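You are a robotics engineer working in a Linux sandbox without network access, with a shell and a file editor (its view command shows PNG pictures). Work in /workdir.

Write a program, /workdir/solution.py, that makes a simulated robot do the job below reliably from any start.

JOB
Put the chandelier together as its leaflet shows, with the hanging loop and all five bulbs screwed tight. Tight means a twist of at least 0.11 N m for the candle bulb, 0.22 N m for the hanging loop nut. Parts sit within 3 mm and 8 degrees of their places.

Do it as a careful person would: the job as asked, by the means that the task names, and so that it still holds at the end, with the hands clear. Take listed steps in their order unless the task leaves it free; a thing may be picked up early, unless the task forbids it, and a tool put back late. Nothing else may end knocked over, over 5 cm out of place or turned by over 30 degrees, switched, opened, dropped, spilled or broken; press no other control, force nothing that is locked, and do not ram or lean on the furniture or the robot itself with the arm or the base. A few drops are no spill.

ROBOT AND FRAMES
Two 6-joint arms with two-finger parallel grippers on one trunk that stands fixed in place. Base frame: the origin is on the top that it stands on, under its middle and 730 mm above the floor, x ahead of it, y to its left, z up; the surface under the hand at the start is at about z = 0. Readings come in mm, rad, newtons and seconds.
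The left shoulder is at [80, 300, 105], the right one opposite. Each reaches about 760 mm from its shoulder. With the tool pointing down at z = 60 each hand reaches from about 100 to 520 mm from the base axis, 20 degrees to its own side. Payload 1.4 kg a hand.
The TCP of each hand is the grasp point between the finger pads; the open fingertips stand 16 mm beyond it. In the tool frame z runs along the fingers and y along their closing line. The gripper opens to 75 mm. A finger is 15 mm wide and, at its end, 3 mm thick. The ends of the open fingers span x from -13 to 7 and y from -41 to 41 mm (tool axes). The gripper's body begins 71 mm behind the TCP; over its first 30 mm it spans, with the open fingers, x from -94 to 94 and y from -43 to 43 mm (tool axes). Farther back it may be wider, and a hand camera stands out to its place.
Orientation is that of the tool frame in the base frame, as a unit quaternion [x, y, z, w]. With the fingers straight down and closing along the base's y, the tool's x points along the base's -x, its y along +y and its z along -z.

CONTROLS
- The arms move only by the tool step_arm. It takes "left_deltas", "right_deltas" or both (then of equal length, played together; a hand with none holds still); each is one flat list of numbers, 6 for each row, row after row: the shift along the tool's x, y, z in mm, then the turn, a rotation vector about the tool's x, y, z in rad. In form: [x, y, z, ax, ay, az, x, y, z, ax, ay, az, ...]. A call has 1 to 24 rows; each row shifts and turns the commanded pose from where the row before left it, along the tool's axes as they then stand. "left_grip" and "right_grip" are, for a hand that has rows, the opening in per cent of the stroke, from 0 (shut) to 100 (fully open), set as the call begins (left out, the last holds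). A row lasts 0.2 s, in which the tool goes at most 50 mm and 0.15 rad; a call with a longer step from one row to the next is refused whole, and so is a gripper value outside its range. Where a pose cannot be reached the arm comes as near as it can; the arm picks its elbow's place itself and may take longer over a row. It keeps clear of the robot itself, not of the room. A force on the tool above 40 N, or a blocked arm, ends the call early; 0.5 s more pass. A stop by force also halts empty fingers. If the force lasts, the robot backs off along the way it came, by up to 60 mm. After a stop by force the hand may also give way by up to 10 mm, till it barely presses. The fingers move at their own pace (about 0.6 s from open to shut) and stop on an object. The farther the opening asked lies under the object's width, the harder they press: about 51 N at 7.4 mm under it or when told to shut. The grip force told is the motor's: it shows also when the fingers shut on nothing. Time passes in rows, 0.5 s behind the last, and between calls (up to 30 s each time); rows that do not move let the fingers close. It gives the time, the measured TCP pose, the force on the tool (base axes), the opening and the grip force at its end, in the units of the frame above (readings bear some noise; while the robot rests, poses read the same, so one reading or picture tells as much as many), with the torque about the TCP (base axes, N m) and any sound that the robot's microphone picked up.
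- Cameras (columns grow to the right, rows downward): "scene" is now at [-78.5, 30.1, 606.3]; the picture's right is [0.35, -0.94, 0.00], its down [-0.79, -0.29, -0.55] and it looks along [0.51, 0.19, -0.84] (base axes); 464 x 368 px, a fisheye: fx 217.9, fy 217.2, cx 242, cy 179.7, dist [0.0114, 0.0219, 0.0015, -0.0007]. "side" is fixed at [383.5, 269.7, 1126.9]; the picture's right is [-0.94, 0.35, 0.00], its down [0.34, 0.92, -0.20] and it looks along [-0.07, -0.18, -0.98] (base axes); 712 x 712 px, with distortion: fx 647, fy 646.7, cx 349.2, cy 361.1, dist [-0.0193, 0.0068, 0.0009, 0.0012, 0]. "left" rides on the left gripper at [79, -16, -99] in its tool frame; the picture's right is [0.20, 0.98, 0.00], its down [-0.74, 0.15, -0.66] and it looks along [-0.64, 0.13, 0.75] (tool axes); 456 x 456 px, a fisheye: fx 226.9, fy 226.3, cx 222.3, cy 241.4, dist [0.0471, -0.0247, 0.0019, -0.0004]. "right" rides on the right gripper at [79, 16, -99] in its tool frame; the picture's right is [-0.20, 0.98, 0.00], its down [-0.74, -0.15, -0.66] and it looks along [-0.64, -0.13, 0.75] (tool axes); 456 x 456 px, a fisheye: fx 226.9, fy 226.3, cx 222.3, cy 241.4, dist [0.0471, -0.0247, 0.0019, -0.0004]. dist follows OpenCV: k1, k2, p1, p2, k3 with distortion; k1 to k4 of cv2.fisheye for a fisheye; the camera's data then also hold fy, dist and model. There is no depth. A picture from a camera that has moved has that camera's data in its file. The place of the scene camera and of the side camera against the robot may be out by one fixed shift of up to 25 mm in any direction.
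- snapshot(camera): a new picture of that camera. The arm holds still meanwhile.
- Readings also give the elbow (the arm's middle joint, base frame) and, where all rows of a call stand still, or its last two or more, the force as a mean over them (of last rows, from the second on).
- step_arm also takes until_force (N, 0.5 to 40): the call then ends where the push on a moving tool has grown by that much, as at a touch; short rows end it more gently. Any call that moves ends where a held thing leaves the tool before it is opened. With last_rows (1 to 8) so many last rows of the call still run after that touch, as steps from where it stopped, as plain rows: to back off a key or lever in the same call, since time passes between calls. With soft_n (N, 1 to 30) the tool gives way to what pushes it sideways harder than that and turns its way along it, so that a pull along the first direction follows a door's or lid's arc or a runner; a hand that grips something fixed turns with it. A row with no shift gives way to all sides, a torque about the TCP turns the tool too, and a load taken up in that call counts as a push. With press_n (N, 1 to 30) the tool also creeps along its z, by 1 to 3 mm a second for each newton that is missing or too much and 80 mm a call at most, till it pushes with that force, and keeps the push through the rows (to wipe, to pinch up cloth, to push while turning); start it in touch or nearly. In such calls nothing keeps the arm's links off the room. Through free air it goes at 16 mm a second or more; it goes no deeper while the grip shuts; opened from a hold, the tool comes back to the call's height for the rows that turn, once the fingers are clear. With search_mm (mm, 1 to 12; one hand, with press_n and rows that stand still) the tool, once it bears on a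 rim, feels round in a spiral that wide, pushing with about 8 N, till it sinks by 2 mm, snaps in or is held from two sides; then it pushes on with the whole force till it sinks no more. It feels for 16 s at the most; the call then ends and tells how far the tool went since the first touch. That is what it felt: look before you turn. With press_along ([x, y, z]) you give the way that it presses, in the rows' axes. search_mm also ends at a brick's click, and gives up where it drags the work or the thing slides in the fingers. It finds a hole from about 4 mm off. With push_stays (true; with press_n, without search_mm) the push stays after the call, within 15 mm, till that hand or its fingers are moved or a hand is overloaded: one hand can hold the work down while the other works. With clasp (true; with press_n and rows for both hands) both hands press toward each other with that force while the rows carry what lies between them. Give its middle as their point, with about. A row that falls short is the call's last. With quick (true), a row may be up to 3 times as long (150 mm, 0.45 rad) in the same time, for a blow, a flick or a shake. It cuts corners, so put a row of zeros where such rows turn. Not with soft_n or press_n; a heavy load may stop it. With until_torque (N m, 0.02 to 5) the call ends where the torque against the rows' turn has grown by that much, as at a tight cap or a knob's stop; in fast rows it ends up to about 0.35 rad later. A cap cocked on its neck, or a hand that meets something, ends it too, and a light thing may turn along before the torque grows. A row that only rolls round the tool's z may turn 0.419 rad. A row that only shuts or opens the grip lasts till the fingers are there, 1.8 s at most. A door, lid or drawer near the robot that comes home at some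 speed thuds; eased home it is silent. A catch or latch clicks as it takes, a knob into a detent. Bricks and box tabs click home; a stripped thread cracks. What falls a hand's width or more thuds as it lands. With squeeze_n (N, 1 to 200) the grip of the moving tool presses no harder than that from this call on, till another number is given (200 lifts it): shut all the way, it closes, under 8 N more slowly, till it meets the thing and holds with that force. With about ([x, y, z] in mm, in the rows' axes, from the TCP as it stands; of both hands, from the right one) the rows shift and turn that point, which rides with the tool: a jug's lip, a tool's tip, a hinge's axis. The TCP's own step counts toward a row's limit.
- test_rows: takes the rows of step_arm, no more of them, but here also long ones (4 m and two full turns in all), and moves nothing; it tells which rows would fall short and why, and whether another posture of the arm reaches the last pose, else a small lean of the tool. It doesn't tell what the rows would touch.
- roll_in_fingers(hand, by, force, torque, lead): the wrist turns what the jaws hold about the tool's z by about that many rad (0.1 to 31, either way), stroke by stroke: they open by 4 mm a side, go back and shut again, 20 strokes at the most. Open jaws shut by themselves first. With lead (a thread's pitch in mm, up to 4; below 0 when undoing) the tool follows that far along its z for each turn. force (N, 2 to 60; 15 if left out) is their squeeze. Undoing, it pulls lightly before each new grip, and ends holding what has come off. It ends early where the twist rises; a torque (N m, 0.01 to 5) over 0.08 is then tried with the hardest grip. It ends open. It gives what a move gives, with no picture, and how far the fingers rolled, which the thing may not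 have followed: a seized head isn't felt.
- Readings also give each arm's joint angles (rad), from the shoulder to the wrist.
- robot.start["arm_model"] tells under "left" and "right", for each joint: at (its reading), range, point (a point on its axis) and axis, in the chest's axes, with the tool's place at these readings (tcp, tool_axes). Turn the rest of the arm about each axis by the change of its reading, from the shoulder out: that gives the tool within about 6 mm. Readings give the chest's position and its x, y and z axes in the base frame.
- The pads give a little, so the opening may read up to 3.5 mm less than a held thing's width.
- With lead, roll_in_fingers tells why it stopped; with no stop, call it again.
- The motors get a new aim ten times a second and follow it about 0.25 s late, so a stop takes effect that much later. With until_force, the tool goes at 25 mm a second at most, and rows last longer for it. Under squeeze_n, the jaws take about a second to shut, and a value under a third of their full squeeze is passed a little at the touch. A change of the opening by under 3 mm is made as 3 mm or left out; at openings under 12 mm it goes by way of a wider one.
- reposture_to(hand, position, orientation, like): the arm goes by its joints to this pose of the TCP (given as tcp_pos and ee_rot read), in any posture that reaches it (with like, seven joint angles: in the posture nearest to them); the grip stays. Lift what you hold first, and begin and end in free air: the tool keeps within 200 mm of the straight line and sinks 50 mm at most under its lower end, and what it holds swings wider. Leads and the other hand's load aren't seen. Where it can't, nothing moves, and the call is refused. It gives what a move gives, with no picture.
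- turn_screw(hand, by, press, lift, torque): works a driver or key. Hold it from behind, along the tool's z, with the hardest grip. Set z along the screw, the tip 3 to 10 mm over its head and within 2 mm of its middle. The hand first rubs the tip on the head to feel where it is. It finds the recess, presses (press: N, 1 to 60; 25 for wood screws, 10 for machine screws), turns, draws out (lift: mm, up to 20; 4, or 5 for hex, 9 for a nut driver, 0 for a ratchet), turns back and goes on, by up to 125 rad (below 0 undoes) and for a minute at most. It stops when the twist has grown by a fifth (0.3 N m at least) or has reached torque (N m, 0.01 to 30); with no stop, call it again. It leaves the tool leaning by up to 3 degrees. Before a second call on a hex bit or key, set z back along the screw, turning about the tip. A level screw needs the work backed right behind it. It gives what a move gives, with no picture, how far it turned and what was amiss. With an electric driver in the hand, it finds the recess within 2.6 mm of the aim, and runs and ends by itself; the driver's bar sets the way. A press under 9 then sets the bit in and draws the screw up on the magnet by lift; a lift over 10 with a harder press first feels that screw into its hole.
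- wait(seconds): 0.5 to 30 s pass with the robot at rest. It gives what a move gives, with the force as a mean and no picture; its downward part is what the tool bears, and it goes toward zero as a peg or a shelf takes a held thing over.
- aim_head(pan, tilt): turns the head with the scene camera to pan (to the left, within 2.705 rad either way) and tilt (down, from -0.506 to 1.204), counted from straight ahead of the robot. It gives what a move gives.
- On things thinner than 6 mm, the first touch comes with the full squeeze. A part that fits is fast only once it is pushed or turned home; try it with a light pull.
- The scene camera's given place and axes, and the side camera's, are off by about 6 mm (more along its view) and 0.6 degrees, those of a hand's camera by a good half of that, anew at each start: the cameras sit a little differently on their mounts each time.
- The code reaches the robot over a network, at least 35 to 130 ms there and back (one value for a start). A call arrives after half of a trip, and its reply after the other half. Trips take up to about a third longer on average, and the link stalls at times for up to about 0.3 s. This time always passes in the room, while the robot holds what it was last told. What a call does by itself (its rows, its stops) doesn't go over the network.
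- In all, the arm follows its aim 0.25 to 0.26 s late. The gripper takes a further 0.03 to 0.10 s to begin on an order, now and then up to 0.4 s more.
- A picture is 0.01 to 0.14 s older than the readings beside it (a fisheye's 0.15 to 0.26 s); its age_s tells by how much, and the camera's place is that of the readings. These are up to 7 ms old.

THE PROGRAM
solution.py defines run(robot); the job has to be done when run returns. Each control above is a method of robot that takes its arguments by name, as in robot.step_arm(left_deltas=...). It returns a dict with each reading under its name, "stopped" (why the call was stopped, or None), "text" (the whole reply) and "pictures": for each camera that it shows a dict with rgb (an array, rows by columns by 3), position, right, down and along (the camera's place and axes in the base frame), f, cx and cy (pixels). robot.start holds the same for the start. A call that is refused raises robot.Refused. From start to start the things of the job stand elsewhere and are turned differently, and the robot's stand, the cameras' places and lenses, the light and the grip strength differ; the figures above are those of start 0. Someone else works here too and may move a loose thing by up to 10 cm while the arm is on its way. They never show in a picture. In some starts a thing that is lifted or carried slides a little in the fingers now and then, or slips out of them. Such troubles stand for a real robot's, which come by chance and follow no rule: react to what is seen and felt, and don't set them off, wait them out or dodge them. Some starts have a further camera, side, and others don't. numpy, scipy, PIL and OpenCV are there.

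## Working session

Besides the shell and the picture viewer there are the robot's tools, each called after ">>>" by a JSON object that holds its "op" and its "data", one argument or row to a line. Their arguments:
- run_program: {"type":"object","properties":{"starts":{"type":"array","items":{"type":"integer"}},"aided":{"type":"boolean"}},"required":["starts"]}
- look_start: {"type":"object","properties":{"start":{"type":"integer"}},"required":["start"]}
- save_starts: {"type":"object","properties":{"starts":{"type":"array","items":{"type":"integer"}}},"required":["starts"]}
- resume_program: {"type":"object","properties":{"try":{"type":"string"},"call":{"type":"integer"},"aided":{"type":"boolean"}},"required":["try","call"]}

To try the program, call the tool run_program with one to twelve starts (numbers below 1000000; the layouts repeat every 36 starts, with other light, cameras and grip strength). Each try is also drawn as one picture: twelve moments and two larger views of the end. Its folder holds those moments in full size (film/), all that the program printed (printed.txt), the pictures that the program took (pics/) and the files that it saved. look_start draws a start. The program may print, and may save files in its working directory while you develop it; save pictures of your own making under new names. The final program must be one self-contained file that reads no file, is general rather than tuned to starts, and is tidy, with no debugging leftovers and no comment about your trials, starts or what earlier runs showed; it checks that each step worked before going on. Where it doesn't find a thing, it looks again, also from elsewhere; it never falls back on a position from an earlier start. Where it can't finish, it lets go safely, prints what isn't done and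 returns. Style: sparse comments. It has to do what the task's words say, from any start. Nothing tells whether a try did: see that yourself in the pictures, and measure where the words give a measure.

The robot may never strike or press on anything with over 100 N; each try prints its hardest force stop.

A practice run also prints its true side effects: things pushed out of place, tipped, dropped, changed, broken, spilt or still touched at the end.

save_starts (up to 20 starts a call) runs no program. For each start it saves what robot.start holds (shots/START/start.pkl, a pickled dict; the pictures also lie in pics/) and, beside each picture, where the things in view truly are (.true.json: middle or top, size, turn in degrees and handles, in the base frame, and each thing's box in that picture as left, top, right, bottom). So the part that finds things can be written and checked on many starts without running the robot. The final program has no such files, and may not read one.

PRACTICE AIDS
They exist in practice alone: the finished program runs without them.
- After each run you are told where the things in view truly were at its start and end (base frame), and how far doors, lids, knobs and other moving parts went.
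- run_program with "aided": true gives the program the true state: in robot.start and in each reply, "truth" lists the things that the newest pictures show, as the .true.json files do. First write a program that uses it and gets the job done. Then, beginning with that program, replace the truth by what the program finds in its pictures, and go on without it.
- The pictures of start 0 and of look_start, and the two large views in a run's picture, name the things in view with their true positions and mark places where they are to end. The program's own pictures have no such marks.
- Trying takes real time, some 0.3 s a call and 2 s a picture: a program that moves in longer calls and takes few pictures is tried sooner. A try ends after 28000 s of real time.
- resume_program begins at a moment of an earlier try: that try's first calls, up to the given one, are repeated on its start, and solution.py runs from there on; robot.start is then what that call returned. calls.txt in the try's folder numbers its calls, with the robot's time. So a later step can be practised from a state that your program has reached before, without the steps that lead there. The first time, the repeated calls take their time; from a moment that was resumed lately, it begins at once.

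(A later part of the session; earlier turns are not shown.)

```bash
cd /workdir && cat src/i_bench.py
```

```text
# ---------------------------------------------------------------- looking round

# Survey poses: reach from the shoulder, bearing toward the middle, height, tilt, roll and turn of the lean.
HIGH_VIEWS = [(230, 45, 290, 42, 0, 0), (330, 15, 300, 50, 0, 30), (330, 15, 300, 50, 75, 0),
              (330, 50, 310, 50, -50, -25)]
LOW_VIEWS = [(200, 60, 175, 12, 0, 0), (200, 20, 170, 5, 0, 0), (200, -20, 170, 5, 0, 0), (200, -55, 170, 5, 0, 0),
             (350, -20, 180, 18, 0, 0), (350, 10, 200, 25, 0, 0), (400, -10, 200, 30, 86, 0),
             (280, 10, 200, 20, -86, 0)]
FAR_VIEWS = [(430, 5, 220, 35, 0, 0), (430, -30, 200, 30, 0, 0), (420, 35, 320, 55, 0, 0)]
PARKED = [(220, -15, 280, 42, 0, 0), (220, -70, 280, 42, 0, 0)]


def survey_pose(side, reach, bearing, height, tilt, roll, lean):
    bearing, roll, lean = -SIDES[side] * np.radians([bearing, roll, lean])
    point = shoulder(side) * [1, 1, 0] + [reach * np.cos(bearing), reach * np.sin(bearing), height]
    return tool_pose(point, bearing + lean, np.radians(tilt), roll)


class Bench:
    """What the robot knows of the work top, and how it looks and gets about there."""

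    def __init__(self, robot):
        self.arms = {side: Arm(robot, side) for side in SIDES}
        for arm, other in itertools.permutations(self.arms.values()):
            arm.other = other
        self.est = Estimate(self.arms)
        self.frame, self.board = self.est.frame, self.est.board
        self.loose, self.guesses, self.furniture, self.stand = [], [], [], None
        for side in SIDES:
            view = View(robot.start["pictures"][side])
            self.tint(self.arms[side], view)
            self.est.find_mount(side, view)
        self.robot_things = [Thing(MAST, EYE, margin=8)] + [
            Thing(STAND, shift(shoulder(side) * [1, 1, 0]), margin=3) for side in SIDES]

    def things(self, arm=None, without=None):
        """All that an arm has to keep clear of."""
        out = self.robot_things + self.furniture + self.loose + self.guesses + list(self.est.mounted)
        if self.board in self.est.landmarks:
            out += [self.frame, *self.est.jig, *(Thing(shape, self.board.pose) for shape in NEIGHBOUR)]
        elif self.est.landmarks:
            out += [self.frame, *(Thing(shape, shift(self.frame.pose[:3, 3] - (25, 40, 0))) for shape in NEIGHBOUR)]
        if arm:
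            out += arm.other.body(margin=22)
        return [t for t in out if t is not without]

    def allow_touch(self, depth):
        """Lets the fingers graze the board and the loose parts."""
        for thing in (*self.loose, *self.est.jig):
            thing.margin = {"slab": -1.5 - depth, "peg": -depth / 4}.get(thing.kind, -depth)

    def cargo(self, arm):
        part = self.est.part
        return apply(inverse(arm.tool) @ part.pose, SKINS[part.kind][::2]) if self.est.holder == arm.side else ()

    def go(self, arm, tool, opening=None):
        """Takes the tool to a pose round all that is in the way."""
        goal, room = arm.joints(tool)
        if room < 0:
            raise Stuck("out of reach")
        self.make_room(arm, [arm.posture, goal])
        route = arm.route(goal, self.things(arm), self.cargo(arm), opening)
        if route is None and self.park(arm.other, goal):
            route = arm.route(goal, self.things(arm), self.cargo(arm), opening)
        if route is None:
            raise Stuck("no free way")
        if not arm.move(route, 30 if self.est.holder == arm.side else 42, **arm.grip_order(opening)):
            raise Stuck(arm.reply["stopped"] or "the arm fell short")
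        self.est.set()

    def make_room(self, arm, postures, margin=25):
        if arm.gap(postures, arm.other.body()) < margin:
            self.park(arm.other, postures)

    @staticmethod
    def parking(arm, spot=PARKED[0]):
        return arm.joints(survey_pose(arm.side, *spot))[0]

    def park(self, arm, coming=()):
        """Takes an arm away from the other one and from the postures that this is coming to. Tells whether it moved."""
        other, goal = arm.other, self.parking(arm)
        if other.gap(np.append(other.posture, coming), arm.body(goal)) < AMPLE:
            goal = self.parking(arm, PARKED[1])
        route = abs(goal - arm.posture).max() > 0.15 and arm.route(goal, self.things(arm), self.cargo(arm))
        return bool(route) and arm.move(route)

    def snap(self, arm):
        view = arm.snap()
        view.other_arm = arm.other.body()
        self.est.travel(arm.side)
        self.est.pose_view(view)
        self.tint(arm, view)
        return view

    @staticmethod
    def tint(arm, view):
        """Gives a view its camera's colour of the work top."""
        if len(arm.woods) < 12 and (wood := view.wood_colour()) is not None:
            arm.woods.append(wood)
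        view.wood = np.median(arm.woods, 0) if arm.woods else USUAL_WOOD

    def track(self, view):
        """Takes in a picture. Tells whether it shows the followed part where it was thought to be."""
        est, others = self.est, self.loose + self.furniture

        def lacks(fit, shape, least, points):
            share, count = fit.support(shape)
            return share < least and count > points

        fit = est.trial(view, others)
        if lacks(fit, FRAME, 0.42, 100) or lacks(fit, BOARD, 0.2, 150):
            before = est.x.copy(), est.cov.copy()
            for remedy in range(3):
                est.doubt_arm(view.side, 5 * (remedy == 0))
                est.doubt(self.frame, 10 * (remedy == 1))
                if remedy == 2:
                    self.seek_frame(view)
                again = est.trial(view, others)
                note("retry", remedy, fit.support(FRAME), again.support(FRAME), fit.support(BOARD), again.support(BOARD))
                if again.support(FRAME)[0] > 0.45 or again.support()[0] > fit.support()[0] + 0.15:
                    fit = again
                    break
            else:
                est.cov = before[1]
                est.set(before[0])
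                est.pose_view(view)
                return False
        resting = est.part and est.holder not in SIDES
        if resting and lacks(fit, est.part.shape, 0.36 if est.part.kind == "loop" else 0.3, 25):
            before = est.cov.copy()
            if est.holder == "frame":
                est.doubt_part((0.2, 0.2, 2), (0.01, 0.01, 0.35))
            else:
                est.doubt_part(5, 0.03 if est.part.kind == "ball" and abs(est.part.axis[2]) > 0.98 else 0.25)
            again = est.trial(view, others)
            note("retry part", fit.support(est.part.shape), again.support(est.part.shape))
            (share, count), (better, left) = fit.support(est.part.shape), again.support(est.part.shape)
            if better > max(share + 0.13, 0.36 if est.holder else 0.43) and left > 0.6 * count:
                fit = again
            else:
                est.cov = before
        est.accept(view, fit)
        record(self, view, fit)
        view.share = fit.support(est.part.shape)[0] if est.part else 0
        return view.share > 0.27 or view.share > 0.17 and coloured(est.part, [view], [*others, *est.jig]) > 0.55

    def look(self, arm):
        return self.track(self.snap(arm))

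    def seek_frame(self, view):
        plan = Plan([view], np.array([18.0, 45, 75, 110, 140]))
        spots = plan_points(0)
        allowed = (spots[..., 0] > 170) & (spots[..., 0] < 620) & (abs(spots[..., 1]) < 380)
        place = plan.best_place(FRAME, [BRONZE, BLACK], BOARD_TOP, np.arange(18) * np.pi / 45, allowed, (8, 20))
        if self.frame in self.est.landmarks:
            known = self.est.x[Estimate.PLACES["frame"]][2]
            place[2] = known + wrap((place[2] - known) * 5) / 5
        self.est.put(self.frame, place, 20)
        self.stand = None

    def survey_views(self, poses, scatter=0.0):
        for arm in self.arms.values():
            for pose in poses:
                tool = survey_pose(arm.side, *(pose + scatter * RANDOM.normal(0, (25, 8, 4, 2, 8, 8))))
                q, room = arm.joints(tool)
                if room > 0.01 and arm.clearance(q, self.things(arm), STROKE)[0] > 20:
                    with suppress(Stuck):
                        self.go(arm, tool, STROKE)
                        yield self.snap(arm)
            self.park(arm)

    def check_frame(self):
        """Looks from above whether the frame still stands where it did."""
        for view in self.survey_views(HIGH_VIEWS[:1], 1.0):
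            self.track(view)

    def recall(self, views):
        """Goes through earlier pictures again."""
        now = {side: (arm.q, arm.strain, arm.opening) for side, arm in self.arms.items()}
        for view in views:
            arm = self.arms[view.side]
            arm.q, arm.strain, arm.opening = view.state
            view.wood = np.median(arm.woods, 0)
            self.est.travel(view.side)
            self.track(view)
        for side, arm in self.arms.items():
            arm.q, arm.strain, arm.opening = now[side]
            self.est.travel(side)

    def survey(self):
        """Calibrates the arms on the frame and the board, and finds the parts."""
        for arm in self.arms.values():
            raised = arm.joints(shift(0, 0, 25) @ arm.tool)[0]
            arm.move([raised, self.parking(arm)])
        views = []
        for view in itertools.chain(self.survey_views(HIGH_VIEWS), self.survey_views(LOW_VIEWS)):
            if not views:
                self.seek_frame(view)
            self.track(view)
            views.append(view)
        self.furniture = [find_leaflet(views, [self.frame])]
        self.furniture[0].margin = 10
        plan = Plan(views, np.array([24.0]), [self.frame])
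        near = norm(plan_points(0) - self.frame.pose[:3, 3], axis=-1) < 200
        self.est.put(self.board, plan.best_place(BOARD, [PINE], BOARD_TOP, np.linspace(-0.3, 0.3, 31), near), 4)
        self.recall(views)
        self.find_loose(views, False)
        if self.missing():
            self.take_stock(False)

    def missing(self):
        return COUNTS - Counter(part.kind for part in (*self.loose, *self.est.mounted))

    def close_ups(self, target):
        """Two pictures of a spot from different sides."""
        self.est.follow(None)
        arm, views = self.arms["left" if target[1] > 0 else "right"], []
        self.park(arm.other)
        for side in (-0.8, 0.8):
            across = apply(turn(2, side), unit((target - shoulder(arm.side)) * [1, 1, 0]))
            tool = vantage(arm, target + 10 * UP, across, self.things(arm), (120, 160, 220), (0.7, 1.2, 2))
            if tool is not None:
                self.go(arm, tool, STROKE)
                views.append(self.snap(arm))
                self.track(views[-1])
        return views

    def take_stock(self, tumbled):
        """Looks over the work top anew for the parts that aren't on the frame."""
        self.est.follow(None)
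        views = list(self.survey_views(LOW_VIEWS + FAR_VIEWS, 1.0))
        self.recall(views)
        self.find_loose(views, tumbled)

    def find_loose(self, views, tumbled):
        """Keeps the loose parts that still show in these views, and searches for the others."""
        known = [self.frame, *self.furniture, *self.est.mounted]
        for part in list(self.loose):
            others = [*known, *self.est.jig, *(p for p in self.loose if p is not part)]
            score, found = best_fit(part.kind, [part.pose], nearest_views(views, part.centre, others, 4), others)
            part.pose = found.pose
            if score < 0.33:
                self.loose.remove(part)
        sure, self.guesses = find_parts(views, self.board, self.missing(), known + self.loose, tumbled, SURE)
        self.loose += sure
        for guess in self.guesses[:8]:
            if self.missing()[guess.kind] and is_apart(guess, self.loose):
                with suppress(Stuck):
                    views = views + self.close_ups(guess.centre)
                self.loose += find_parts(views, self.board, self.missing(), known + self.loose, tumbled, SURE)[0]
        self.guesses = []
        if self.missing():
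            self.loose += find_parts(views, self.board, self.missing(), known + self.loose, tumbled, LIKELY)[0]
```

```bash
cd /workdir && cat src/j_hands.py
```

```text
# ---------------------------------------------------------------- taking, placing and screwing

STANDOFF = 42.0
FINE = np.array([0.35, 0.35, 1.0, 0.012, 0.012, 0.1])
COARSE = np.array([0.7, 0.7, 0.7, 0.03, 0.03, 0.03])

# How far aside a part may be when it is let into its seat.
LEEWAY = {"cup": 0.5, "sleeve": 0.5, "loop": 0.6, "bulb": 1.2}

# A moment that the joints' friction alone doesn't give, in N m.
RESISTING = 0.28


class Hands(Bench):

    def slide(self, arm, tool, speed=15.0, free=True):
        """Takes the tool straight to a pose."""
        line = arm.line(tool)
        self.make_room(arm, line, 2)
        done = arm.move(line, speed, free)
        self.est.set()
        if not done:
            raise Stuck(arm.reply["stopped"] or "the arm fell short")

    def settle(self, part):
        """Stands a part exactly upright on the top under it if it nearly is. Tells whether it was."""
        points = apply(part.pose, SKINS[part.kind])
        over = on_board(self.board, points)
        ground = BOARD_TOP * over.any()
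        if part.kind == "cup" and abs(points[:, 2].min() - ground - 8) < 3:
            ground += 8
        if abs(part.axis[2]) < 0.994 or over.any() != over.all() or abs(points[:, 2].min() - ground) > 4:
            return False
        axis = UP * np.sign(part.axis[2])
        part.pose = moved(part, part.pose, np.r_[0, 0, 0, np.cross(part.axis, axis)])
        part.pose = shift(0, 0, ground - apply(part.pose, SKINS[part.kind])[:, 2].min()) @ part.pose
        return True

    def close_in(self, arm, goal):
        """Corrects the open hand's pose by sight for as long as that helps. goal() gives the pose."""
        last = np.inf
        for _ in range(4):
            self.look(arm)
            error = offset(arm.tool, goal())
            size = norm(error / COARSE)
            note("grasp error", error)
            if size < 2.2 or 4.5 > size > 0.85 * last or not arm.adjust(arm.tool[:3, 3], error, COARSE, False):
                break
            last = size
        if size > 12:
            arm.shunned.append(arm.posture)
            raise Stuck("the fingers don't get to it")

    def approach(self, pick):
        """Brings the fingers to a part."""
        arm, part, est = pick.arm, pick.part, self.est
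        part.pose = pick.pose
        est.follow(None)
        self.go(arm, shift(STANDOFF * pick.way_in) @ pick.pose @ pick.hold, pick.opening)
        est.follow(part, None, *(((2.5, 2.5, 0.5), 0.01) if self.settle(part) else (2.5, 0.1)))
        view = self.snap(arm)
        if not self.track(view) or swap_ends(part, [view], self.things(without=part)):
            est.follow(None)
            raise Stuck(f"the {part.kind} doesn't lie as it seemed to")
        note("take", 14, offset(pick.pose, part.pose))
        pick.pose = part.pose
        if not pick.find_ways(self.things()):
            raise Stuck("no room to grip")
        self.slide(arm, shift(14 * pick.way_in) @ part.pose @ pick.hold)
        self.look(arm)
        note("take", 0, offset(pick.pose, part.pose))
        self.slide(arm, part.pose @ pick.hold, free=False)
        self.close_in(arm, lambda: part.pose @ pick.hold)

    def push(self, pick):
        arm, part = pick.arm, pick.part
        self.approach(pick)
        self.est.follow(None)
        self.slide(arm, shift(pick.push) @ arm.tool, 3, False)
        part.pose = shift(0.85 * pick.push) @ part.pose
        self.slide(arm, shift(-0.2 * pick.push) @ arm.tool, 8, False)
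        self.let_go(arm, 1)
        self.take_stock(True)

    def take(self, pick):
        arm, part, est = pick.arm, pick.part, self.est
        self.approach(pick)
        arm.set_grip(0, GRIPS[part.kind].squeeze)
        note("width", arm.opening, pick.width)
        if abs(arm.opening - pick.width + 1) > 4:
            raise Stuck("the grip missed")
        self.loose.remove(part)
        part.pose = shift(-arm.tool[:3, 1] * apply(inverse(arm.tool) @ part.pose, part.shape.centre)[1]) @ part.pose
        est.follow(part, arm.side, 1.0, 0.06)
        self.slide(arm, shift(STANDOFF * pick.way_up) @ arm.tool)
        self.check_hold(arm, [arm])
        note("in hand", untwist(inverse(pick.hold) @ inverse(part.pose) @ arm.tool))

    def holds(self, arm):
        return self.est.holder == arm.side and arm.opening > GRIPS[self.est.part.kind].widths.min() - 10

    def check_hold(self, arm, eyes, wary=False):
        """Looks at the held part, and finds it again if it has slid in the fingers. Tells whether it was made out."""
        part, views = self.est.part, [self.snap(eye) for eye in eyes]
        seen = [self.track(view) for view in views]
        if self.holds(arm) and (wary or min(view.share for view in views) < 0.33):
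            things = self.things()
            score, found = best_fit(part.kind, slides(part, arm.tool), views, things)
            score *= bore_bonus(found, views, things) / bore_bonus(part, views, things)
            note("refind", [v.share for v in views], score_at(part, views, self.things()), score, untwist(inverse(arm.tool) @ found.pose @ inverse(part.pose) @ arm.tool))
            if score > max(score_at(part, views, things) + 0.05, LIKELY):
                part.pose = found.pose
                self.est.follow(part, arm.side, 1.0, 0.05)
                seen = [self.track(view) for view in views]
        if not self.holds(arm):
            raise Stuck(f"the {part.kind} has slipped out")
        return any(seen)

    def let_go(self, arm, opening):
        """Opens the fingers and draws them back."""
        arm.set_grip(opening)
        way, _ = way_out(arm, arm.tool, self.things(), opening)
        self.slide(arm, shift(STANDOFF * way) @ arm.tool, 20)

    def watch(self, arm, target, tools):
        """Posts the other camera where it sees what this arm's own can't. Gives the arms that then see the target."""
        other = arm.other
        sight = target - (tools[0] @ arm.mount)[:3, 3]
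        things = self.things() + [t for q in arm.joints(np.array(tools))[0] for t in arm.body(q, 8)]
        tool = vantage(other, target, unit(np.cross(UP, sight)), things + arm.body(margin=8))
        route = tool is not None and other.route(other.joints(tool)[0], self.things(other))
        if not route:
            self.park(other)
            return [arm]
        if norm(offset(other.tool, tool)) > 1:
            other.move(route)
        note("watch", norm(target - (tool @ other.mount)[:3, 3]))
        return [other, arm]

    def misfit(self, goal):
        """The shift and turn that bring the followed part to a pose, apart from a turn about its axis."""
        part = self.est.part
        return np.r_[goal[:3, 3] - part.pose[:3, 3], np.cross(part.axis, goal[:3, 2])]

    def height(self, seat):
        return -self.misfit(seat.pose())[2]

    def bring(self, arm, goal, speed, free):
        """Takes the held part straight to a pose."""
        part = self.est.part
        self.slide(arm, nudged(part.pose, self.misfit(goal)) @ inverse(part.pose) @ arm.tool, speed, free)

    def enter(self, arm, eyes, seat):
        """Lines the held part up with the mouth of its seat and lets it in, unless it has swung in the fingers."""
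        est, pushes, tries, dither = self.est, 0, 0, EYE
        for count in range(36):
            if not self.check_hold(arm, eyes, count % 10 == 0 and len(eyes) > 1) and seat.depth:
                if not self.check_hold(arm, eyes):
                    raise Stuck("it can't be made out in the fingers")
            error = self.misfit(dither @ seat.mouth)
            height, aside, lean = -error[2], norm(error[:2]), norm(error[3:])
            note("enter", error[:3], error[3:5] * 1000, est.x[72:75])
            if lean > (0.11 if height > 12 else 0.17):
                self.slide(arm, shift(0, 0, max(15 - height, 0)) @ arm.tool)
                return False
            if not seat.depth:
                self.bring(arm, seat.pose(-1), 8, False)
                return True
            if height < (-1.3 if seat.kind == "bulb" else -2.3) and aside < 2.5:
                return True
            tries += height < 5
            lined_up = height < 5 and aside < LEEWAY.get(seat.kind, 0.9) + 0.05 * tries and lean < 0.035 + 0.004 * tries
            if pushes == 1 or lined_up and not pushes:
                pushes += 1
                self.bring(arm, dither @ seat.pose(seat.depth - 5.5), 8, False)
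                est.doubt_part(0.5, 0.03)
                est.doubt(self.frame, 0.5)
                continue
            if pushes:
                pushes, tries, dither = 0, 0, shift(*RANDOM.normal(0, 0.3, 2), 0)
            if height > 12:
                self.bring(arm, seat.pose(seat.depth + 7), 15, True)
            else:
                goal = dither @ seat.pose(seat.depth + np.clip(height, 2, 3))
                tries += 3 * (not arm.adjust(est.part.pose[:3, 3], self.misfit(goal), FINE, height > 1.5))
            est.doubt_part(0.05, 0.002)
            est.doubt(self.frame, 0.02)
        raise Stuck("it doesn't go in")

    def hover(self, arm, seat):
        """Carries the held part to above its seat. Gives the arms that watch and the height at which to let go."""
        hold = inverse(self.est.part.pose) @ arm.tool
        cost, release = (x[0] for x in seat_efforts(arm, seat, hold[None], arm.opening + 2, self.things()))
        k = cost.argmin()
        if cost[k] == np.inf:
            raise Stuck("it is held the wrong way")
        tools = [seat.pose(height) @ HEADINGS[k] @ hold for height in (seat.depth + 20, release[k])]
        note("put on", cost[k], "release", release[k])
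        self.go(arm, tools[0])
        self.est.doubt_part(0.4, 0.02)
        return self.watch(arm, seat.mouth[:3, 3], tools) if seat.base is self.frame else [arm], release[k]

    def put_on(self, arm, seat):
        """Lowers the held part onto its seat; gives the arms that watch."""
        est = self.est
        for _ in range(3):
            eyes, release = self.hover(arm, seat)
            if self.enter(arm, eyes, seat):
                break
        else:
            raise Stuck("it keeps swinging in the fingers")
        height = seat.depth
        while height > release + 4:
            height = max(release, height - 45)
            self.bring(arm, seat.pose(height), 10, False)
            est.doubt_part(0.5, 0.03)
            est.doubt(self.frame, 1.0)
            seen = [self.look(eye) for eye in eyes]
            note("lower", height, self.misfit(seat.pose(height)) * [1, 1, 1, 1e3, 1e3, 0], seen, est.x[72:75])
        return eyes

    def put_down(self, arm, rest):
        est, part = self.est, self.est.part
        self.put_on(arm, rest)
        est.follow(None)
        self.loose.append(part)
        self.let_go(arm, widened(arm.opening + 2, WIDE))
        est.follow(part, None, 2.5, 0.15)
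        if not self.look(arm):
            raise Stuck(f"the {part.kind} has rolled away")
        note("put down", offset(rest.pose(), part.pose))
        est.follow(None)

    def mount(self, arm, seat):
        """Puts the held part on the frame and sees that it has come home."""
        est, part = self.est, self.est.part
        eyes = self.put_on(arm, seat)
        if seat.screwed:
            return self.screw(arm, seat)
        self.fix(part, seat)
        self.let_go(arm, widened(arm.opening + 2, NARROW + 2))
        del est.mounted[part]
        est.doubt(self.frame, 1.0)
        est.follow(part, "frame", (0.6, 0.6, 1.5), 0.03)
        seen = [self.look(eye) for eye in eyes]
        note("seated", self.misfit(seat.pose()), seen)
        if not any(seen) or norm(self.misfit(seat.pose())[:3]) > 2.8:
            raise Stuck("it hasn't come home")
        self.fix(part, seat)

    def fix(self, part, seat):
        self.est.follow(None)
        self.est.mounted[part] = seat.local @ turn(2, seat.spin(part))
        self.est.set()

    def swings(self, seat, tilts, headings):
        """Tool poses for turning the followed part."""
        return seat.pose(max(self.height(seat), 0)) @ turn(2, headings) @ hold_at(THREADS[seat.kind].grip, tilts)

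    def best_swing(self, arm, seat):
        """The longest clockwise stroke that an arm has on the followed part: its angle, tilt and first heading."""
        tilts, headings = np.radians(np.arange(20, 76, 5)), np.arange(72) * np.pi / 36
        tools = self.swings(seat, tilts[:, None], headings)
        cost = effort(arm, tools, self.things() + arm.other.body(self.parking(arm.other)), 52)
        angles = swing_counts(cost < 4) * np.pi / 36
        if seat.kind == "loop":
            # The fingers have to meet either the nut or both sides of the ring.
            angles[abs(abs(tools[..., :3, 1] @ self.est.part.pose[:3, 0]) - 0.56) < 0.23] = 0
        merit = angles - 0.12 * np.minimum(cost, 99) - 0.1 * abs(tilts[:, None] - 0.85)
        i, j = np.unravel_index(merit.argmax(), merit.shape)
        return angles[i, j], tilts[i], headings[j]

    def regrip(self, arm, seat, may_swap):
        """Takes a new hold for turning; gives the arm that has it."""
        est, opening = self.est, 54
        options = {a: self.best_swing(a, seat) for a in self.arms.values() if a is arm or may_swap}
        new = max(options, key=lambda a: options[a][0] * (1.35 if a is arm else 1))
        angle, tilt, heading = options[new]
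        note("regrip", new.side, np.degrees(options[new]))
        if angle < 0.3:
            raise Stuck("no room to turn it")
        way = None
        if arm:
            arm.set_grip(opening)
            self.thread_on(seat, 0)
            now = inverse(seat.pose()) @ arm.tool
            back = (heading - np.arctan2(-now[0, 1], now[1, 1]) + 1.5) % (2 * np.pi) - 1.5
            first = np.arctan2(-now[2, 0], -now[2, 2]), heading - back
            way = self.swings(seat, *np.linspace(first, (tilt, heading), 20).T)
        if new is arm and effort(arm, way[2:], self.things(arm), opening).max() < np.inf:
            arm.move(arm.joints(way)[0], 13)
        else:
            tool = self.swings(seat, tilt, heading)
            self.loose.append(est.part)
            try:
                if arm:
                    self.let_go(arm, opening)
                self.park(new.other)
                way, _ = way_out(new, tool, self.things(), opening)
                self.go(new, shift(STANDOFF * way) @ tool, opening)
            finally:
                self.loose.remove(est.part)
            for distance in (14, 0):
                self.look(new)
                self.slide(new, shift(distance * way) @ self.swings(seat, tilt, heading))
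        est.doubt(self.frame, 0.5)
        self.close_in(new, lambda: self.swings(seat, tilt, heading))
        new.set_grip(0, self.squeeze(seat))
        note("width", new.opening)
        if new.opening < 15:
            raise Stuck(f"the {seat.kind} has come off")
        return new

    def squeeze(self, seat):
        return THREADS[seat.kind].squeeze if self.height(seat) < 3 else GRIPS[seat.kind].squeeze

    def room_to_turn(self, arm, seat):
        axis, angles = seat.pose(), np.arange(1, 40) * 0.08
        cost = effort(arm, axis @ turn(2, -angles) @ inverse(axis) @ arm.tool, self.things(arm), arm.opening + 4)
        return 0.08 * np.argmax(np.r_[cost, 99] > 6)

    def thread_on(self, seat, turned):
        """Reckons where the followed part is on its thread after a turn."""
        part, thread, height = self.est.part, THREADS[seat.kind], self.height(seat)
        height = min(max(height - thread.lead * turned, min(height, 0)), thread.start)
        part.pose = seat.pose(height) @ turn(2, seat.spin(part) - turned)
        self.est.follow(part, "frame", (0.25, 0.25, 0.4), (0.012, 0.012, 0.15))

    def stroke(self, arm, seat, angle, speed, sink, steer=0, **options):
        """Turns the gripped part clockwise. Gives the moment read at the end, or None if it was stopped."""
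        start, before, axis = arm.tool, self.frame.pose, seat.pose()
        share = np.linspace(0, 1, int(angle / 0.12) + 2)[1:]
        drift = np.outer(share, steer - THREADS[seat.kind].lead * angle * UP) - sink * UP
        tools = shift(drift) @ axis @ turn(2, -angle * share) @ inverse(axis) @ start
        done = arm.move(arm.joints(tools)[0], speed, False, **options)
        turned = -offset(start, arm.tool)[5]
        self.thread_on(seat, turned)
        self.est.doubt(self.frame, 3.0)
        seen = self.look(arm)
        note("stroke", done, "%.0f/%.0f" % (np.degrees(turned), np.degrees(angle)), "height", self.height(seat), "dragged",
             -np.degrees(offset(before, self.frame.pose)[5]), seen, self.misfit(seat.pose())[:2], self.est.x[72:75], arm.reply[arm.side + "_moment"][2], arm.opening)
        return arm.reply[arm.side + "_moment"][2] if done else None

    def screw(self, arm, seat):
        """Turns the followed part home and tightens it. arm holds it, if any does."""
        est, thread = self.est, THREADS[seat.kind]
        self.thread_on(seat, 0)
        if arm:
            self.park(arm.other)
        if self.stand is None:
            self.stand = self.frame.pose
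        first, total, moment, slips = self.height(seat), 0.0, 0.0, 0
        while slips < 3 and (moment or 0) < thread.tight:
            room = self.room_to_turn(arm, seat) if arm and arm.opening > 15 else 0
            if room < 0.25:
                arm = self.regrip(arm, seat, arm is None or total > 2.5)
                room = max(self.room_to_turn(arm, seat), 0.25)
            height, counted, stood = self.height(seat), first - thread.lead * total, self.frame.pose
            if counted < height - 5:
                raise Stuck("the thread doesn't take")
            free = (np.clip(counted, height - 1.5, height) - thread.near) / thread.lead
            if free > 0.3 and moment is not None and moment < RESISTING:
                # The soft arm drags the frame about, so each stroke leans back toward where it stood.
                angle, strayed = min(room, free), offset(self.stand @ seat.local, seat.pose())[:3]
                steer = -strayed * angle / max(4, norm(strayed) / 2.5)
                moment = self.stroke(arm, seat, angle, 13, 0.5 if total else 1.5, steer, until_torque=0.45)
            else:
                if arm.squeeze < self.squeeze(seat):
                    arm.set_grip(0, self.squeeze(seat))
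                angle = min(room, 0.16 if (moment or 0) > 0.2 else 0.33)
                moment = self.stroke(arm, seat, angle, 3, thread.press + 8 * slips)
                slips += (moment or 0) > RESISTING and offset(self.frame.pose, stood)[5] > 0.05
            total += angle
        if self.height(seat) > 2.8:
            raise Stuck("it jams on its thread")
        self.fix(est.part, seat)
        self.let_go(arm, 54)
```

```bash
cd /workdir && cat dev/hooks.py dev/r_full.py dev/final.py
```

```text
# development hooks: appended after the source
import pickle,io,time,os,sys
np.set_printoptions(precision=2,suppress=True,linewidth=170)
LOG=dict(calls=0,views=0,clock=0,t0=time.process_time())
def note(*a):
    def f(x):
        if isinstance(x,(float,np.floating)): return '%.2f'%x
        if isinstance(x,tuple): return '('+' '.join(map(f,x))+')'
        return str(x)
    line=' '.join([f"[{LOG['calls']} {LOG['clock']:.0f}s]",*map(f,a)])
    with open('log.txt','a') as out: print(line,file=out)
    if a[0] in ('FAILED',): print(line,flush=True)
def _static():
    out={}
    def add(name,s):
        out[name]=s
        if isinstance(s,Group):
            for i,(m,_,_) in enumerate(s.members): add(f'{name}.{i}',m)
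    for k,v in list(globals().items()):
        if isinstance(v,(Lathe,Tube,Block,Group)) and k.isupper(): add(k,v)
    for k,v in SHAPES.items(): add('S'+k,v)
    for k,v in FINGERS.items(): add(f'F{k}',v)
    return out
STATIC=_static(); IDS={id(v):k for k,v in STATIC.items()}
class _P(pickle.Pickler):
    def persistent_id(s,o):
        if isinstance(o,Proxy): return 'robot'
        if isinstance(o,type) and globals().get(o.__name__) is o and o.__module__==Thing.__module__: return 'C:'+o.__name__
        return IDS.get(id(o))
def dump(o,path):
    with open(path,'wb') as f: _P(f).dump(o)
def undump(path,robot=None):
    class U(pickle.Unpickler):
        def persistent_load(s,k): return robot if k=='robot' else globals()[k[2:]] if k.startswith('C:') else STATIC[k]
    with open(path,'rb') as f: return U(f).load()
def slim(view):
    v=View.__new__(View); v.__dict__={k:x for k,x in view.__dict__.items() if k!='chances'}; return v
def start_no(): return int(os.getcwd().split('start')[-1].split('_')[0])
def record(bench,view,fit):
    if not LOG.get('save'): return
    est=bench.est; LOG['views']+=1; n=LOG['calls']
    v=slim(view); v.rgb=cv2.imencode('.png',view.rgb)[1]
    sup={k:fit.support(s) for k,s in (('frame',FRAME),('board',BOARD),('part',est.part.shape if est.part else HUB))}
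    with open('views%03d.pkl'%(LOG['views']//80),'ab') as f: _P(f).dump(dict(n=n,view=v,part=est.part,frame=est.frame,mounted=list(est.mounted),loose=bench.loose,sup=sup,x=est.x))
class Proxy:
    def __init__(s,robot): s._r=robot; s.start=robot.start; s.Refused=robot.Refused
    def __getattr__(s,name):
        f=getattr(s._r,name)
        def call(**k):
            r=f(**k); LOG['calls']+=1; LOG['clock']=r.get('clock',LOG['clock'])
            if name!='snapshot':
                with open('texts.txt','a') as out: print(LOG['calls'],name,{a:b for a,b in k.items() if 'deltas' not in a},r.get('text'),file=out)
            if r.get('stopped'): note('STOPPED',name,r['stopped'])
            for l in r.get('text','').splitlines():
                if name!='snapshot' and not l.startswith(('left_','right_','clock','chest','head')) and 'joints allow' not in l and not l.startswith('stop'): note('TEXT',l[:200])
            return r
        return call
def _key(r): return '%.1f %s'%(r['clock'],np.round(r['right_joint angles'][:2]+r['left_joint angles'][:2],2).tolist())
def checkpoint(job,label=''):
    for a in job.arms.values(): a.reply={k:v for k,v in a.reply.items() if k!='pictures'}
    dump(job,f"ck_{LOG['calls']}.pkl"); note('checkpoint',label,'cpu %.0f'%(time.process_time()-LOG['t0']))
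def resume(robot,*options):
    """options: (run, call, clock); the one whose clock fits is taken"""
    run,call,_=min(options,key=lambda o:abs(o[2]-robot.start['clock'])); print('resumed',run,call,robot.start['clock'])
    LOG['calls']=call; b=undump(f'/workdir/runs/{run}/ck_{call}.pkl',robot)
    fixup(b,run)
    return b
def fixup(b,run):
    b.__dict__.setdefault('stand',None); b.__dict__.setdefault('guesses',[])
    for a in b.arms.values(): a.__dict__.setdefault('unsure',np.zeros(6,bool)); a.__dict__.setdefault('squeeze',200); a.__dict__.setdefault('shunned',[])
    b.arms['left'].other,b.arms['right'].other=b.arms['right'],b.arms['left']
    if int(run[:3])<20:
        for p in b.loose:
            if p.kind=='loop': p.pose=p.pose@turn(2,-np.pi/2)
        for k,t in enumerate(b.est.jig): t.kind='peg' if k else 'slab'
    return b
_move=Arm.move
def _traced(self,postures,speed=40.0,free=True,**o):
    p0,a0,b0=self.posture,self.aim.copy(),self.band.copy(); n=LOG['calls']; r=_move(self,postures,speed,free,**o); g=np.array(postures[-1])
    e=offset(self.base@forward(self.side,g),self.tool); f=lambda x:' '.join('%5.0f'%v for v in x*1000)
    with open('moves.txt','a') as out: print('%4d %s v%2.0f %s| q %s | go %s | miss %s | lag %s | band %s | mm %s'%(LOG['calls'],self.side[0],speed,'F' if free else 'c',' '.join('%5.2f'%v for v in g),f(g-p0),f(self.posture-g),f(self.aim-self.q),' '.join('%2.0f'%v for v in b0*1000),e[:3].round(1)),self.reply.get(self.side+'_ft_force'),file=out)
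    return r
Arm.move=_traced
def work(b,first=0,only=None,limit=1e9):
    dead=set()
    for k,seat in enumerate(b.order):
        if k<first or only is not None and k not in only or (seat.kind in INSPECTED and 'column' in dead) or k>=10 and k%5 in dead: continue
        if LOG['clock']>limit: break
        b.at=k; checkpoint(b,'SEAT %d %s'%(k,seat.kind))
        if not b.fill(seat):
            note('FAILED',k,seat.kind); dead.add('column' if seat.kind in INSPECTED else k%5)
            b.leave()
            if len(dead)>1: break
    b.leave(); checkpoint(b,'END')
def guarded(robot,f):
    import traceback
    robot=Proxy(robot); LOG['save']=True
    try: f(robot)
    except Exception:
        traceback.print_exc(file=sys.stdout,limit=-3); note('CRASH',traceback.format_exc())
def fresh(robot):
    b=Job(robot); b.survey(); b.order=b.seats(); note('found',{k:n for k in COUNTS if (n:=sum(p.kind==k for p in b.loose))!=COUNTS[k]}); return b
# builds the final file: sources without note()/record() and what only they need
import ast,glob,re,sys
s=''.join(open(f).read().strip('\n')+'\n\n\n' for f in sorted(glob.glob('/workdir/src/*.py'))).rstrip('\n')+'\n'
L=s.split('\n'); drop=set()
for n in ast.walk(ast.parse(s)):
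    if isinstance(n,ast.Expr) and isinstance(n.value,ast.Call) and getattr(n.value.func,'id','') in('note','record'):
        drop|=set(range(n.lineno-1,n.end_lineno))
s='\n'.join(l for k,l in enumerate(L) if k not in drop)
for a,b in [
 ('''            est.doubt(self.frame, 1.0)
            seen = [self.look(eye) for eye in eyes]
        return eyes''','''            est.doubt(self.frame, 1.0)
            for eye in eyes:
                self.look(eye)
        return eyes'''),
 ('start, before, axis = arm.tool, self.frame.pose, seat.pose()','start, axis = arm.tool, seat.pose()'),
 ('        seen = self.look(arm)\n        return arm.reply','        self.look(arm)\n        return arm.reply')]:
    assert s.count(a)==1,a
    s=s.replace(a,b)
open(sys.argv[1],'w').write(s)
tree=ast.parse(s)
loads=[n.id for n in ast.walk(tree) if isinstance(n,ast.Name) and isinstance(n.ctx,ast.Load)]+[n.attr for n in ast.walk(tree) if isinstance(n,ast.Attribute) and isinstance(n.ctx,ast.Load)]
defs={n.name for n in ast.walk(tree) if isinstance(n,(ast.FunctionDef,ast.ClassDef))}|{n.attr for n in ast.walk(tree) if isinstance(n,ast.Attribute) and isinstance(n.ctx,ast.Store)}
defs|={x.id for n in tree.body if isinstance(n,ast.Assign) for t in n.targets for x in ast.walk(t) if isinstance(x,ast.Name)}
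defs|={a.asname or a.name for n in tree.body if isinstance(n,(ast.Import,ast.ImportFrom)) for a in n.names}
print('unused',sorted(d for d in defs if d not in loads))
for f in ast.walk(tree):
    if isinstance(f,ast.FunctionDef):
        ld={n.id for n in ast.walk(f) if isinstance(n,ast.Name) and isinstance(n.ctx,ast.Load)}
        st={n.id for n in ast.walk(f) if isinstance(n,ast.Name) and isinstance(n.ctx,ast.Store)}|{a.arg for a in f.args.args}
        if st-ld-{'_'}: print(f.name,st-ld-{'_'})
import builtins
allst={n.id for n in ast.walk(tree) if isinstance(n,ast.Name) and isinstance(n.ctx,ast.Store)}|{n.arg for n in ast.walk(tree) if isinstance(n,ast.arg)}|defs|set(dir(builtins))
print('undefined',{n.id for n in ast.walk(tree) if isinstance(n,ast.Name)}-allst)
print(len(s.split('\n')),'lines; long:',[(k+1,len(l)) for k,l in enumerate(s.split('\n')) if len(l)>120])
```

```bash
cd /workdir && cat src/g_arm.py
```

```text
# ---------------------------------------------------------------- moving an arm

BAND = np.array([8.5, 6, 18, 21, 20, 13.5]) / 1000
BAND_PER_LOAD = np.array([0, 2.2, 0, 0, 0, 0]) / 1000
JITTER = np.array([0.9, 2, 2.2, 2, 1.7, 1.8]) / 1000
SUBSETS = np.array(list(itertools.product([0, 1], repeat=6)))
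STROKE = 75.0
AMPLE = 30.0
ASTRAY = 0.35


class Stuck(Exception):
    """A step didn't work out."""


def gaps(centres, radii, things):
    """For each row of balls, the least room to each thing, up to AMPLE."""
    room = np.full((len(centres), len(things)), AMPLE)
    low, high = centres.min(1) - radii.max(), centres.max(1) + radii.max()
    for k, thing in enumerate(things):
        centre, reach = thing.centre, thing.shape.radius + thing.margin + AMPLE
        rows = np.flatnonzero(norm(np.clip(centre, low, high) - centre, axis=1) < reach)
        rel = centres[rows] - centre
        i, j = np.nonzero(np.einsum("ijk,ijk->ij", rel, rel) < (reach + radii) ** 2)
        if len(i):
            np.minimum.at(room[:, k], rows[i], thing.distance(centres[rows[i], j]) - radii[j] - thing.margin)
    return room


def placed(poses, balls):
    return balls[:, :3] @ np.swapaxes(poses[:, :3, :3], 1, 2) + poses[:, None, :3, 3]


def between(waypoints, step=0.03):
    """Postures close together along straight joint moves."""
    waypoints = np.array(waypoints)
    k, t = spread(abs(np.diff(waypoints, axis=0)).max(1), step)
    return np.vstack([waypoints[k] + t[:, None] * (waypoints[k + 1] - waypoints[k]), waypoints[-1]])


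class Arm(ArmModel):
    """An arm that is led by its joints, each of which trails its aim by a dead band."""

    def __init__(self, robot, side):
        super().__init__(side, EYE)
        self.robot, self.reply, self.other = robot, robot.start, None
        self.aim, self.band, self.unsure = self.told_joints(), BAND.copy(), np.zeros(6, bool)
        self.read(robot.start)
        tool = shift(robot.start[side + "_tcp_pos"])
        tool[:3, :3] = Rotation.from_quat(robot.start[side + "_ee_rot"]).as_matrix()
        self.told_mount = inverse(tool) @ View(robot.start["pictures"][side]).told
        self.woods, self.shunned, self.grip, self.squeeze = [], [], STROKE, 200

    def told_joints(self):
        q = np.array(self.reply[self.side + "_joint angles"])[[0, 1, 3, 4, 5, 6]] - np.r_[0, 0, 1, 1, 1, 0] * np.pi / 2
        return q * ([-1, 1, 1, 1, 1, 1] if self.side == "left" else [1, 1, 1, 1, -1, -1])

    def read(self, reply):
        self.reply = reply
        self.q, self.opening = self.told_joints(), reply[self.side + "_gripper_width"]
        self.strain = np.clip((self.aim - self.q) / 0.012, -1, 1)

    def snap(self):
        view = View(self.robot.snapshot(camera=self.side)["pictures"][self.side])
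        self.q = solve_joints(self.side, view.told @ inverse(self.told_mount))[0]
        view.side, view.state = self.side, (self.q, self.strain, self.opening)
        return view

    def rooms(self, qs, things, opening=None, cargo=()):
        """For each posture, the room to each thing, the table and the robot. Cargo is points on the tool."""
        qs = np.reshape(qs, (-1, 6))
        bare = hand_balls(self.side, self.opening if opening is None else opening)
        hand = np.vstack([bare, np.insert(np.reshape(cargo, (-1, 3)), 3, 0, axis=1)])
        out = [np.zeros((0, len(things) + 2))]
        for first in range(0, len(qs), 500):
            poses = self.base @ np.array(link_poses(self.side, qs[first:first + 500]))
            groups = [(poses[6], hand)] + [(poses[k], np.array(b, float)) for k, b in LINK_BALLS.items()]
            centres = np.concatenate([placed(*group) for group in groups], 1)
            radii = np.concatenate([balls[:, 3] for _, balls in groups])
            told = forward(self.side, qs[first:first + 500] - self.errors[ZERO])
            own = np.c_[UPPER_ARM.distance(placed(inverse(poses[1]) @ poses[6], hand[::-3])) - hand[::-3, 3] - 15,
                        gaps(placed(told, bare), bare[:, 3], GUARDS)]
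            out.append(np.c_[gaps(centres, radii, things), (centres[..., 2] - radii).min(1) + 2, own.min(1)])
        return np.concatenate(out)

    def clearance(self, qs, things, opening=None, cargo=()):
        return self.rooms(qs, things, opening, cargo).min(1)

    def gap(self, qs, things):
        """The least room to these things alone."""
        return self.rooms(qs, things)[:, :-2].min()

    def play(self, aims, **options):
        """Runs rows through these aims. Tells whether they ran to their end."""
        for first in range(0, len(aims), 24):
            poses = forward(self.side, [self.aim, *aims[first:first + 24]])
            rows = [untwist(T) for T in inverse(poses[:-1]) @ poses[1:]]
            try:
                reply = self.robot.step_arm(**{self.side + "_deltas": np.concatenate(rows).tolist()}, **options)
            except self.robot.Refused as refusal:
                raise Stuck(refusal) from None
            self.aim = np.array(aims[first:first + 24][-1])
            self.read(reply)
            if reply["stopped"]:
                # A stop sets the commanded poses of both arms to the measured ones.
                self.aim, self.other.aim = self.q.copy(), self.other.q.copy()
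            elif short := re.search(r"\(row (\d+):.*? short by ([\d.]+) mm and ([\d.]+) rad", reply["text"]):
                asked, lacking = poses[int(short[1])], [[float(short[2])], [float(short[3])]]
                back = offset(asked, forward(self.side, self.q)).reshape(2, 3)
                back = unit(back) * np.minimum(norm(back, axis=1, keepdims=True), lacking)
                self.aim = solve_joints(self.side, nudged(asked, back.ravel()))[0]
            elif abs(self.aim - self.q).max() < ASTRAY:
                continue
            if abs(self.aim - self.q).max() > ASTRAY:
                self.aim = self.q.copy()
            self.unsure[:] = True
            return False
        return True

    def move(self, postures, speed=40.0, free=True, **options):
        """Goes through true postures at speed mm a row. In free air it learns the dead bands."""
        aims, last, lag, run = [self.aim], self.posture, (self.aim - self.q) * (speed < 25), np.zeros(6)
        for goal in postures:
            way = np.sign(goal - last) * (abs(goal - last) > 1e-6)
            for q, slack in ((last, 0.75), (goal, 1)):
                band = self.band + BAND_PER_LOAD * abs(load(self.side, q))
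                lead = np.clip(lag * way, band, band + 0.008) * slack
                aim = np.clip(q - self.deviation(q, way) + way * lead, LOW - 0.025, HIGH + 0.025)
                aims.append(np.where((aim - aims[-1]) * way > 0, aim, aims[-1]) if slack < 1 else
                            np.where(way, aim, aims[-1]))
            run = np.where(run * way < 0, 0, run) + goal - last
            lag, last = lag * (abs(goal - last) < 0.01), goal
        fine = np.vstack([self.aim, between(aims, 0.01)])
        poses = forward(self.side, fine)
        shifts = norm(np.diff(poses[:, :3, 3], axis=0), axis=1)
        turns = norm(np.diff(poses[:, :3, :3], axis=0), axis=(1, 2)) / np.sqrt(2)
        time = np.r_[0, np.cumsum(np.maximum(shifts / speed, turns / min(0.135, speed / 100)) + 1e-9)]
        pace = np.ones(int(np.ceil(time[-1])))
        if len(pace) > 2:
            pace = np.r_[0.3, 0.7, pace[2:], 0.7, 0.3]
        ticks = np.cumsum(pace) / pace.sum() * time[-1]
        rows = np.stack([np.interp(ticks, time, joint) for joint in fine.T], 1)
        done = self.play([*rows, rows[-1]], **options)
        if not done and "until_torque" not in options and "left the tool" not in self.reply["text"]:
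            self.shunned.append(rows[-1])
        if done and free:
            surplus, far = (self.aim - self.q - way * band) * abs(way), run * way > 0.01
            self.unsure |= abs(surplus * far).max() > 0.045
            found = surplus * (far & self.unsure)
            surplus = np.clip(np.where(far | (surplus * way > 0.006), surplus - found, 0), -0.02, 0.02)
            self.aim, self.unsure = self.aim - found - 0.5 * surplus, self.unsure & ~far
            self.band = np.clip(self.band + 0.12 * surplus * way, 0.4 * BAND - 0.002, 1.6 * BAND + 0.004)
        return done

    def line(self, goal):
        """Postures that take the tool straight to the goal pose."""
        start = self.tool
        way = offset(start, goal)
        count = int(max(norm(way[:3]) / 15, norm(way[3:]) / 0.1)) + 1
        qs, room = self.joints(np.array([nudged(start, way * (k + 1) / count) for k in range(count)]))
        if room.min() < min(-0.03, self.joints(start)[1] - 0.01):
            raise Stuck("out of reach")
        return qs

    def adjust(self, point, error, tolerance, free=True):
        """Shifts and turns a point of the tool by error, with as few joints as will do."""
        J = about(self.tool[:3, 3], point) @ jacobian(self.side, self.posture) / np.array(tolerance)[:, None]
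        wish = error / tolerance
        A = J * SUBSETS[:, None]
        steps = np.linalg.solve(np.swapaxes(A, 1, 2) @ A + 100 * np.eye(6), (wish @ A)[..., None])[..., 0]
        scatter = JITTER * np.where(steps * self.strain < 0, 2, 1) * SUBSETS
        cost = ((steps @ J.T - wish) ** 2).sum(1) + scatter ** 2 @ (J ** 2).sum(0)
        step = steps[cost.argmin()]
        if step.any():
            self.move([self.posture + step], 12, free)
        return step.any()

    def set_grip(self, opening, squeeze=200):
        self.grip, self.squeeze = opening, squeeze
        self.play([self.aim], squeeze_n=squeeze, **self.grip_order(opening))

    def grip_order(self, opening):
        return {} if opening is None else {self.side + "_grip": float(np.clip(100 * opening / STROKE, 0, 100))}

    def route(self, goal, things, cargo=(), opening=None):
        """Waypoints to a posture that keep clear of things, or None."""
        start = self.posture
        ends = self.rooms([start, goal], things, opening, cargo)

        def is_clear(waypoints, berth):
            for step in (0.25, 0.025):
                qs = between(waypoints, step)
                away = np.stack([abs(qs - start).max(1), abs(qs - goal).max(1)], 1)
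                needed = np.minimum((ends - 2 + 60 * away[..., None]).min(1), berth)
                if (self.rooms(qs, things, opening, cargo) < needed).any():
                    return False
            return True

        def lifted(q, count):
            T = forward(self.side, q)
            strays = RANDOM.normal(0, (50, 50, 0, 0.35, 0.35, 0.35), (count, 6)) * RANDOM.uniform(0.2, 1.3, (count, 1))
            ups = [shift(0, 0, RANDOM.uniform(20, 260)) @ nudged(T, stray) for stray in strays]
            raised = q + RANDOM.normal((0, -0.5, 0.2, 0, 0, 0), 0.3, (count, 6)) * RANDOM.uniform(0.2, 1.2, (count, 1))
            tools = RANDOM.permutation([*ups, *forward(self.side, raised)])
            qs, room = solve_joints(self.side, tools, self.errors[ZERO])
            qs = qs[room > 0.03]
            return list(qs[self.clearance(qs, things, opening, cargo) > 12])

        def length(vias):
            return abs(np.diff([start, *vias, goal], axis=0) * [1.5, 1.5, 1.2, 1, 0.8, 0.7]).max(1).sum()

        def sampled(ways, count):
            """From the shortest way to the longest, ever more thinly."""
            ways = sorted(ways, key=length)
            return [ways[k] for k in np.unique(np.arange(count) ** 2 * len(ways) // count ** 2) if ways]

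        for berth, count in ((20, 50), (12, 120), (6, 300)):
            if is_clear([start, goal], berth):
                return [goal]
            first, last = lifted(start, count), lifted(goal, count)
            for way in sampled(([via] for via in first + last + lifted((start + goal) / 2, count)), count // 2):
                if is_clear([start, *way, goal], berth):
                    return [*way, goal]
            first = [v for v in first[:count // 4] if is_clear([start, v], berth)]
            last = [v for v in last[:count // 4] if is_clear([v, goal], berth)]
            for way in sampled(itertools.product(first, last), count // 2):
                if is_clear(way, berth):
                    return [*way, goal]
        return None
```

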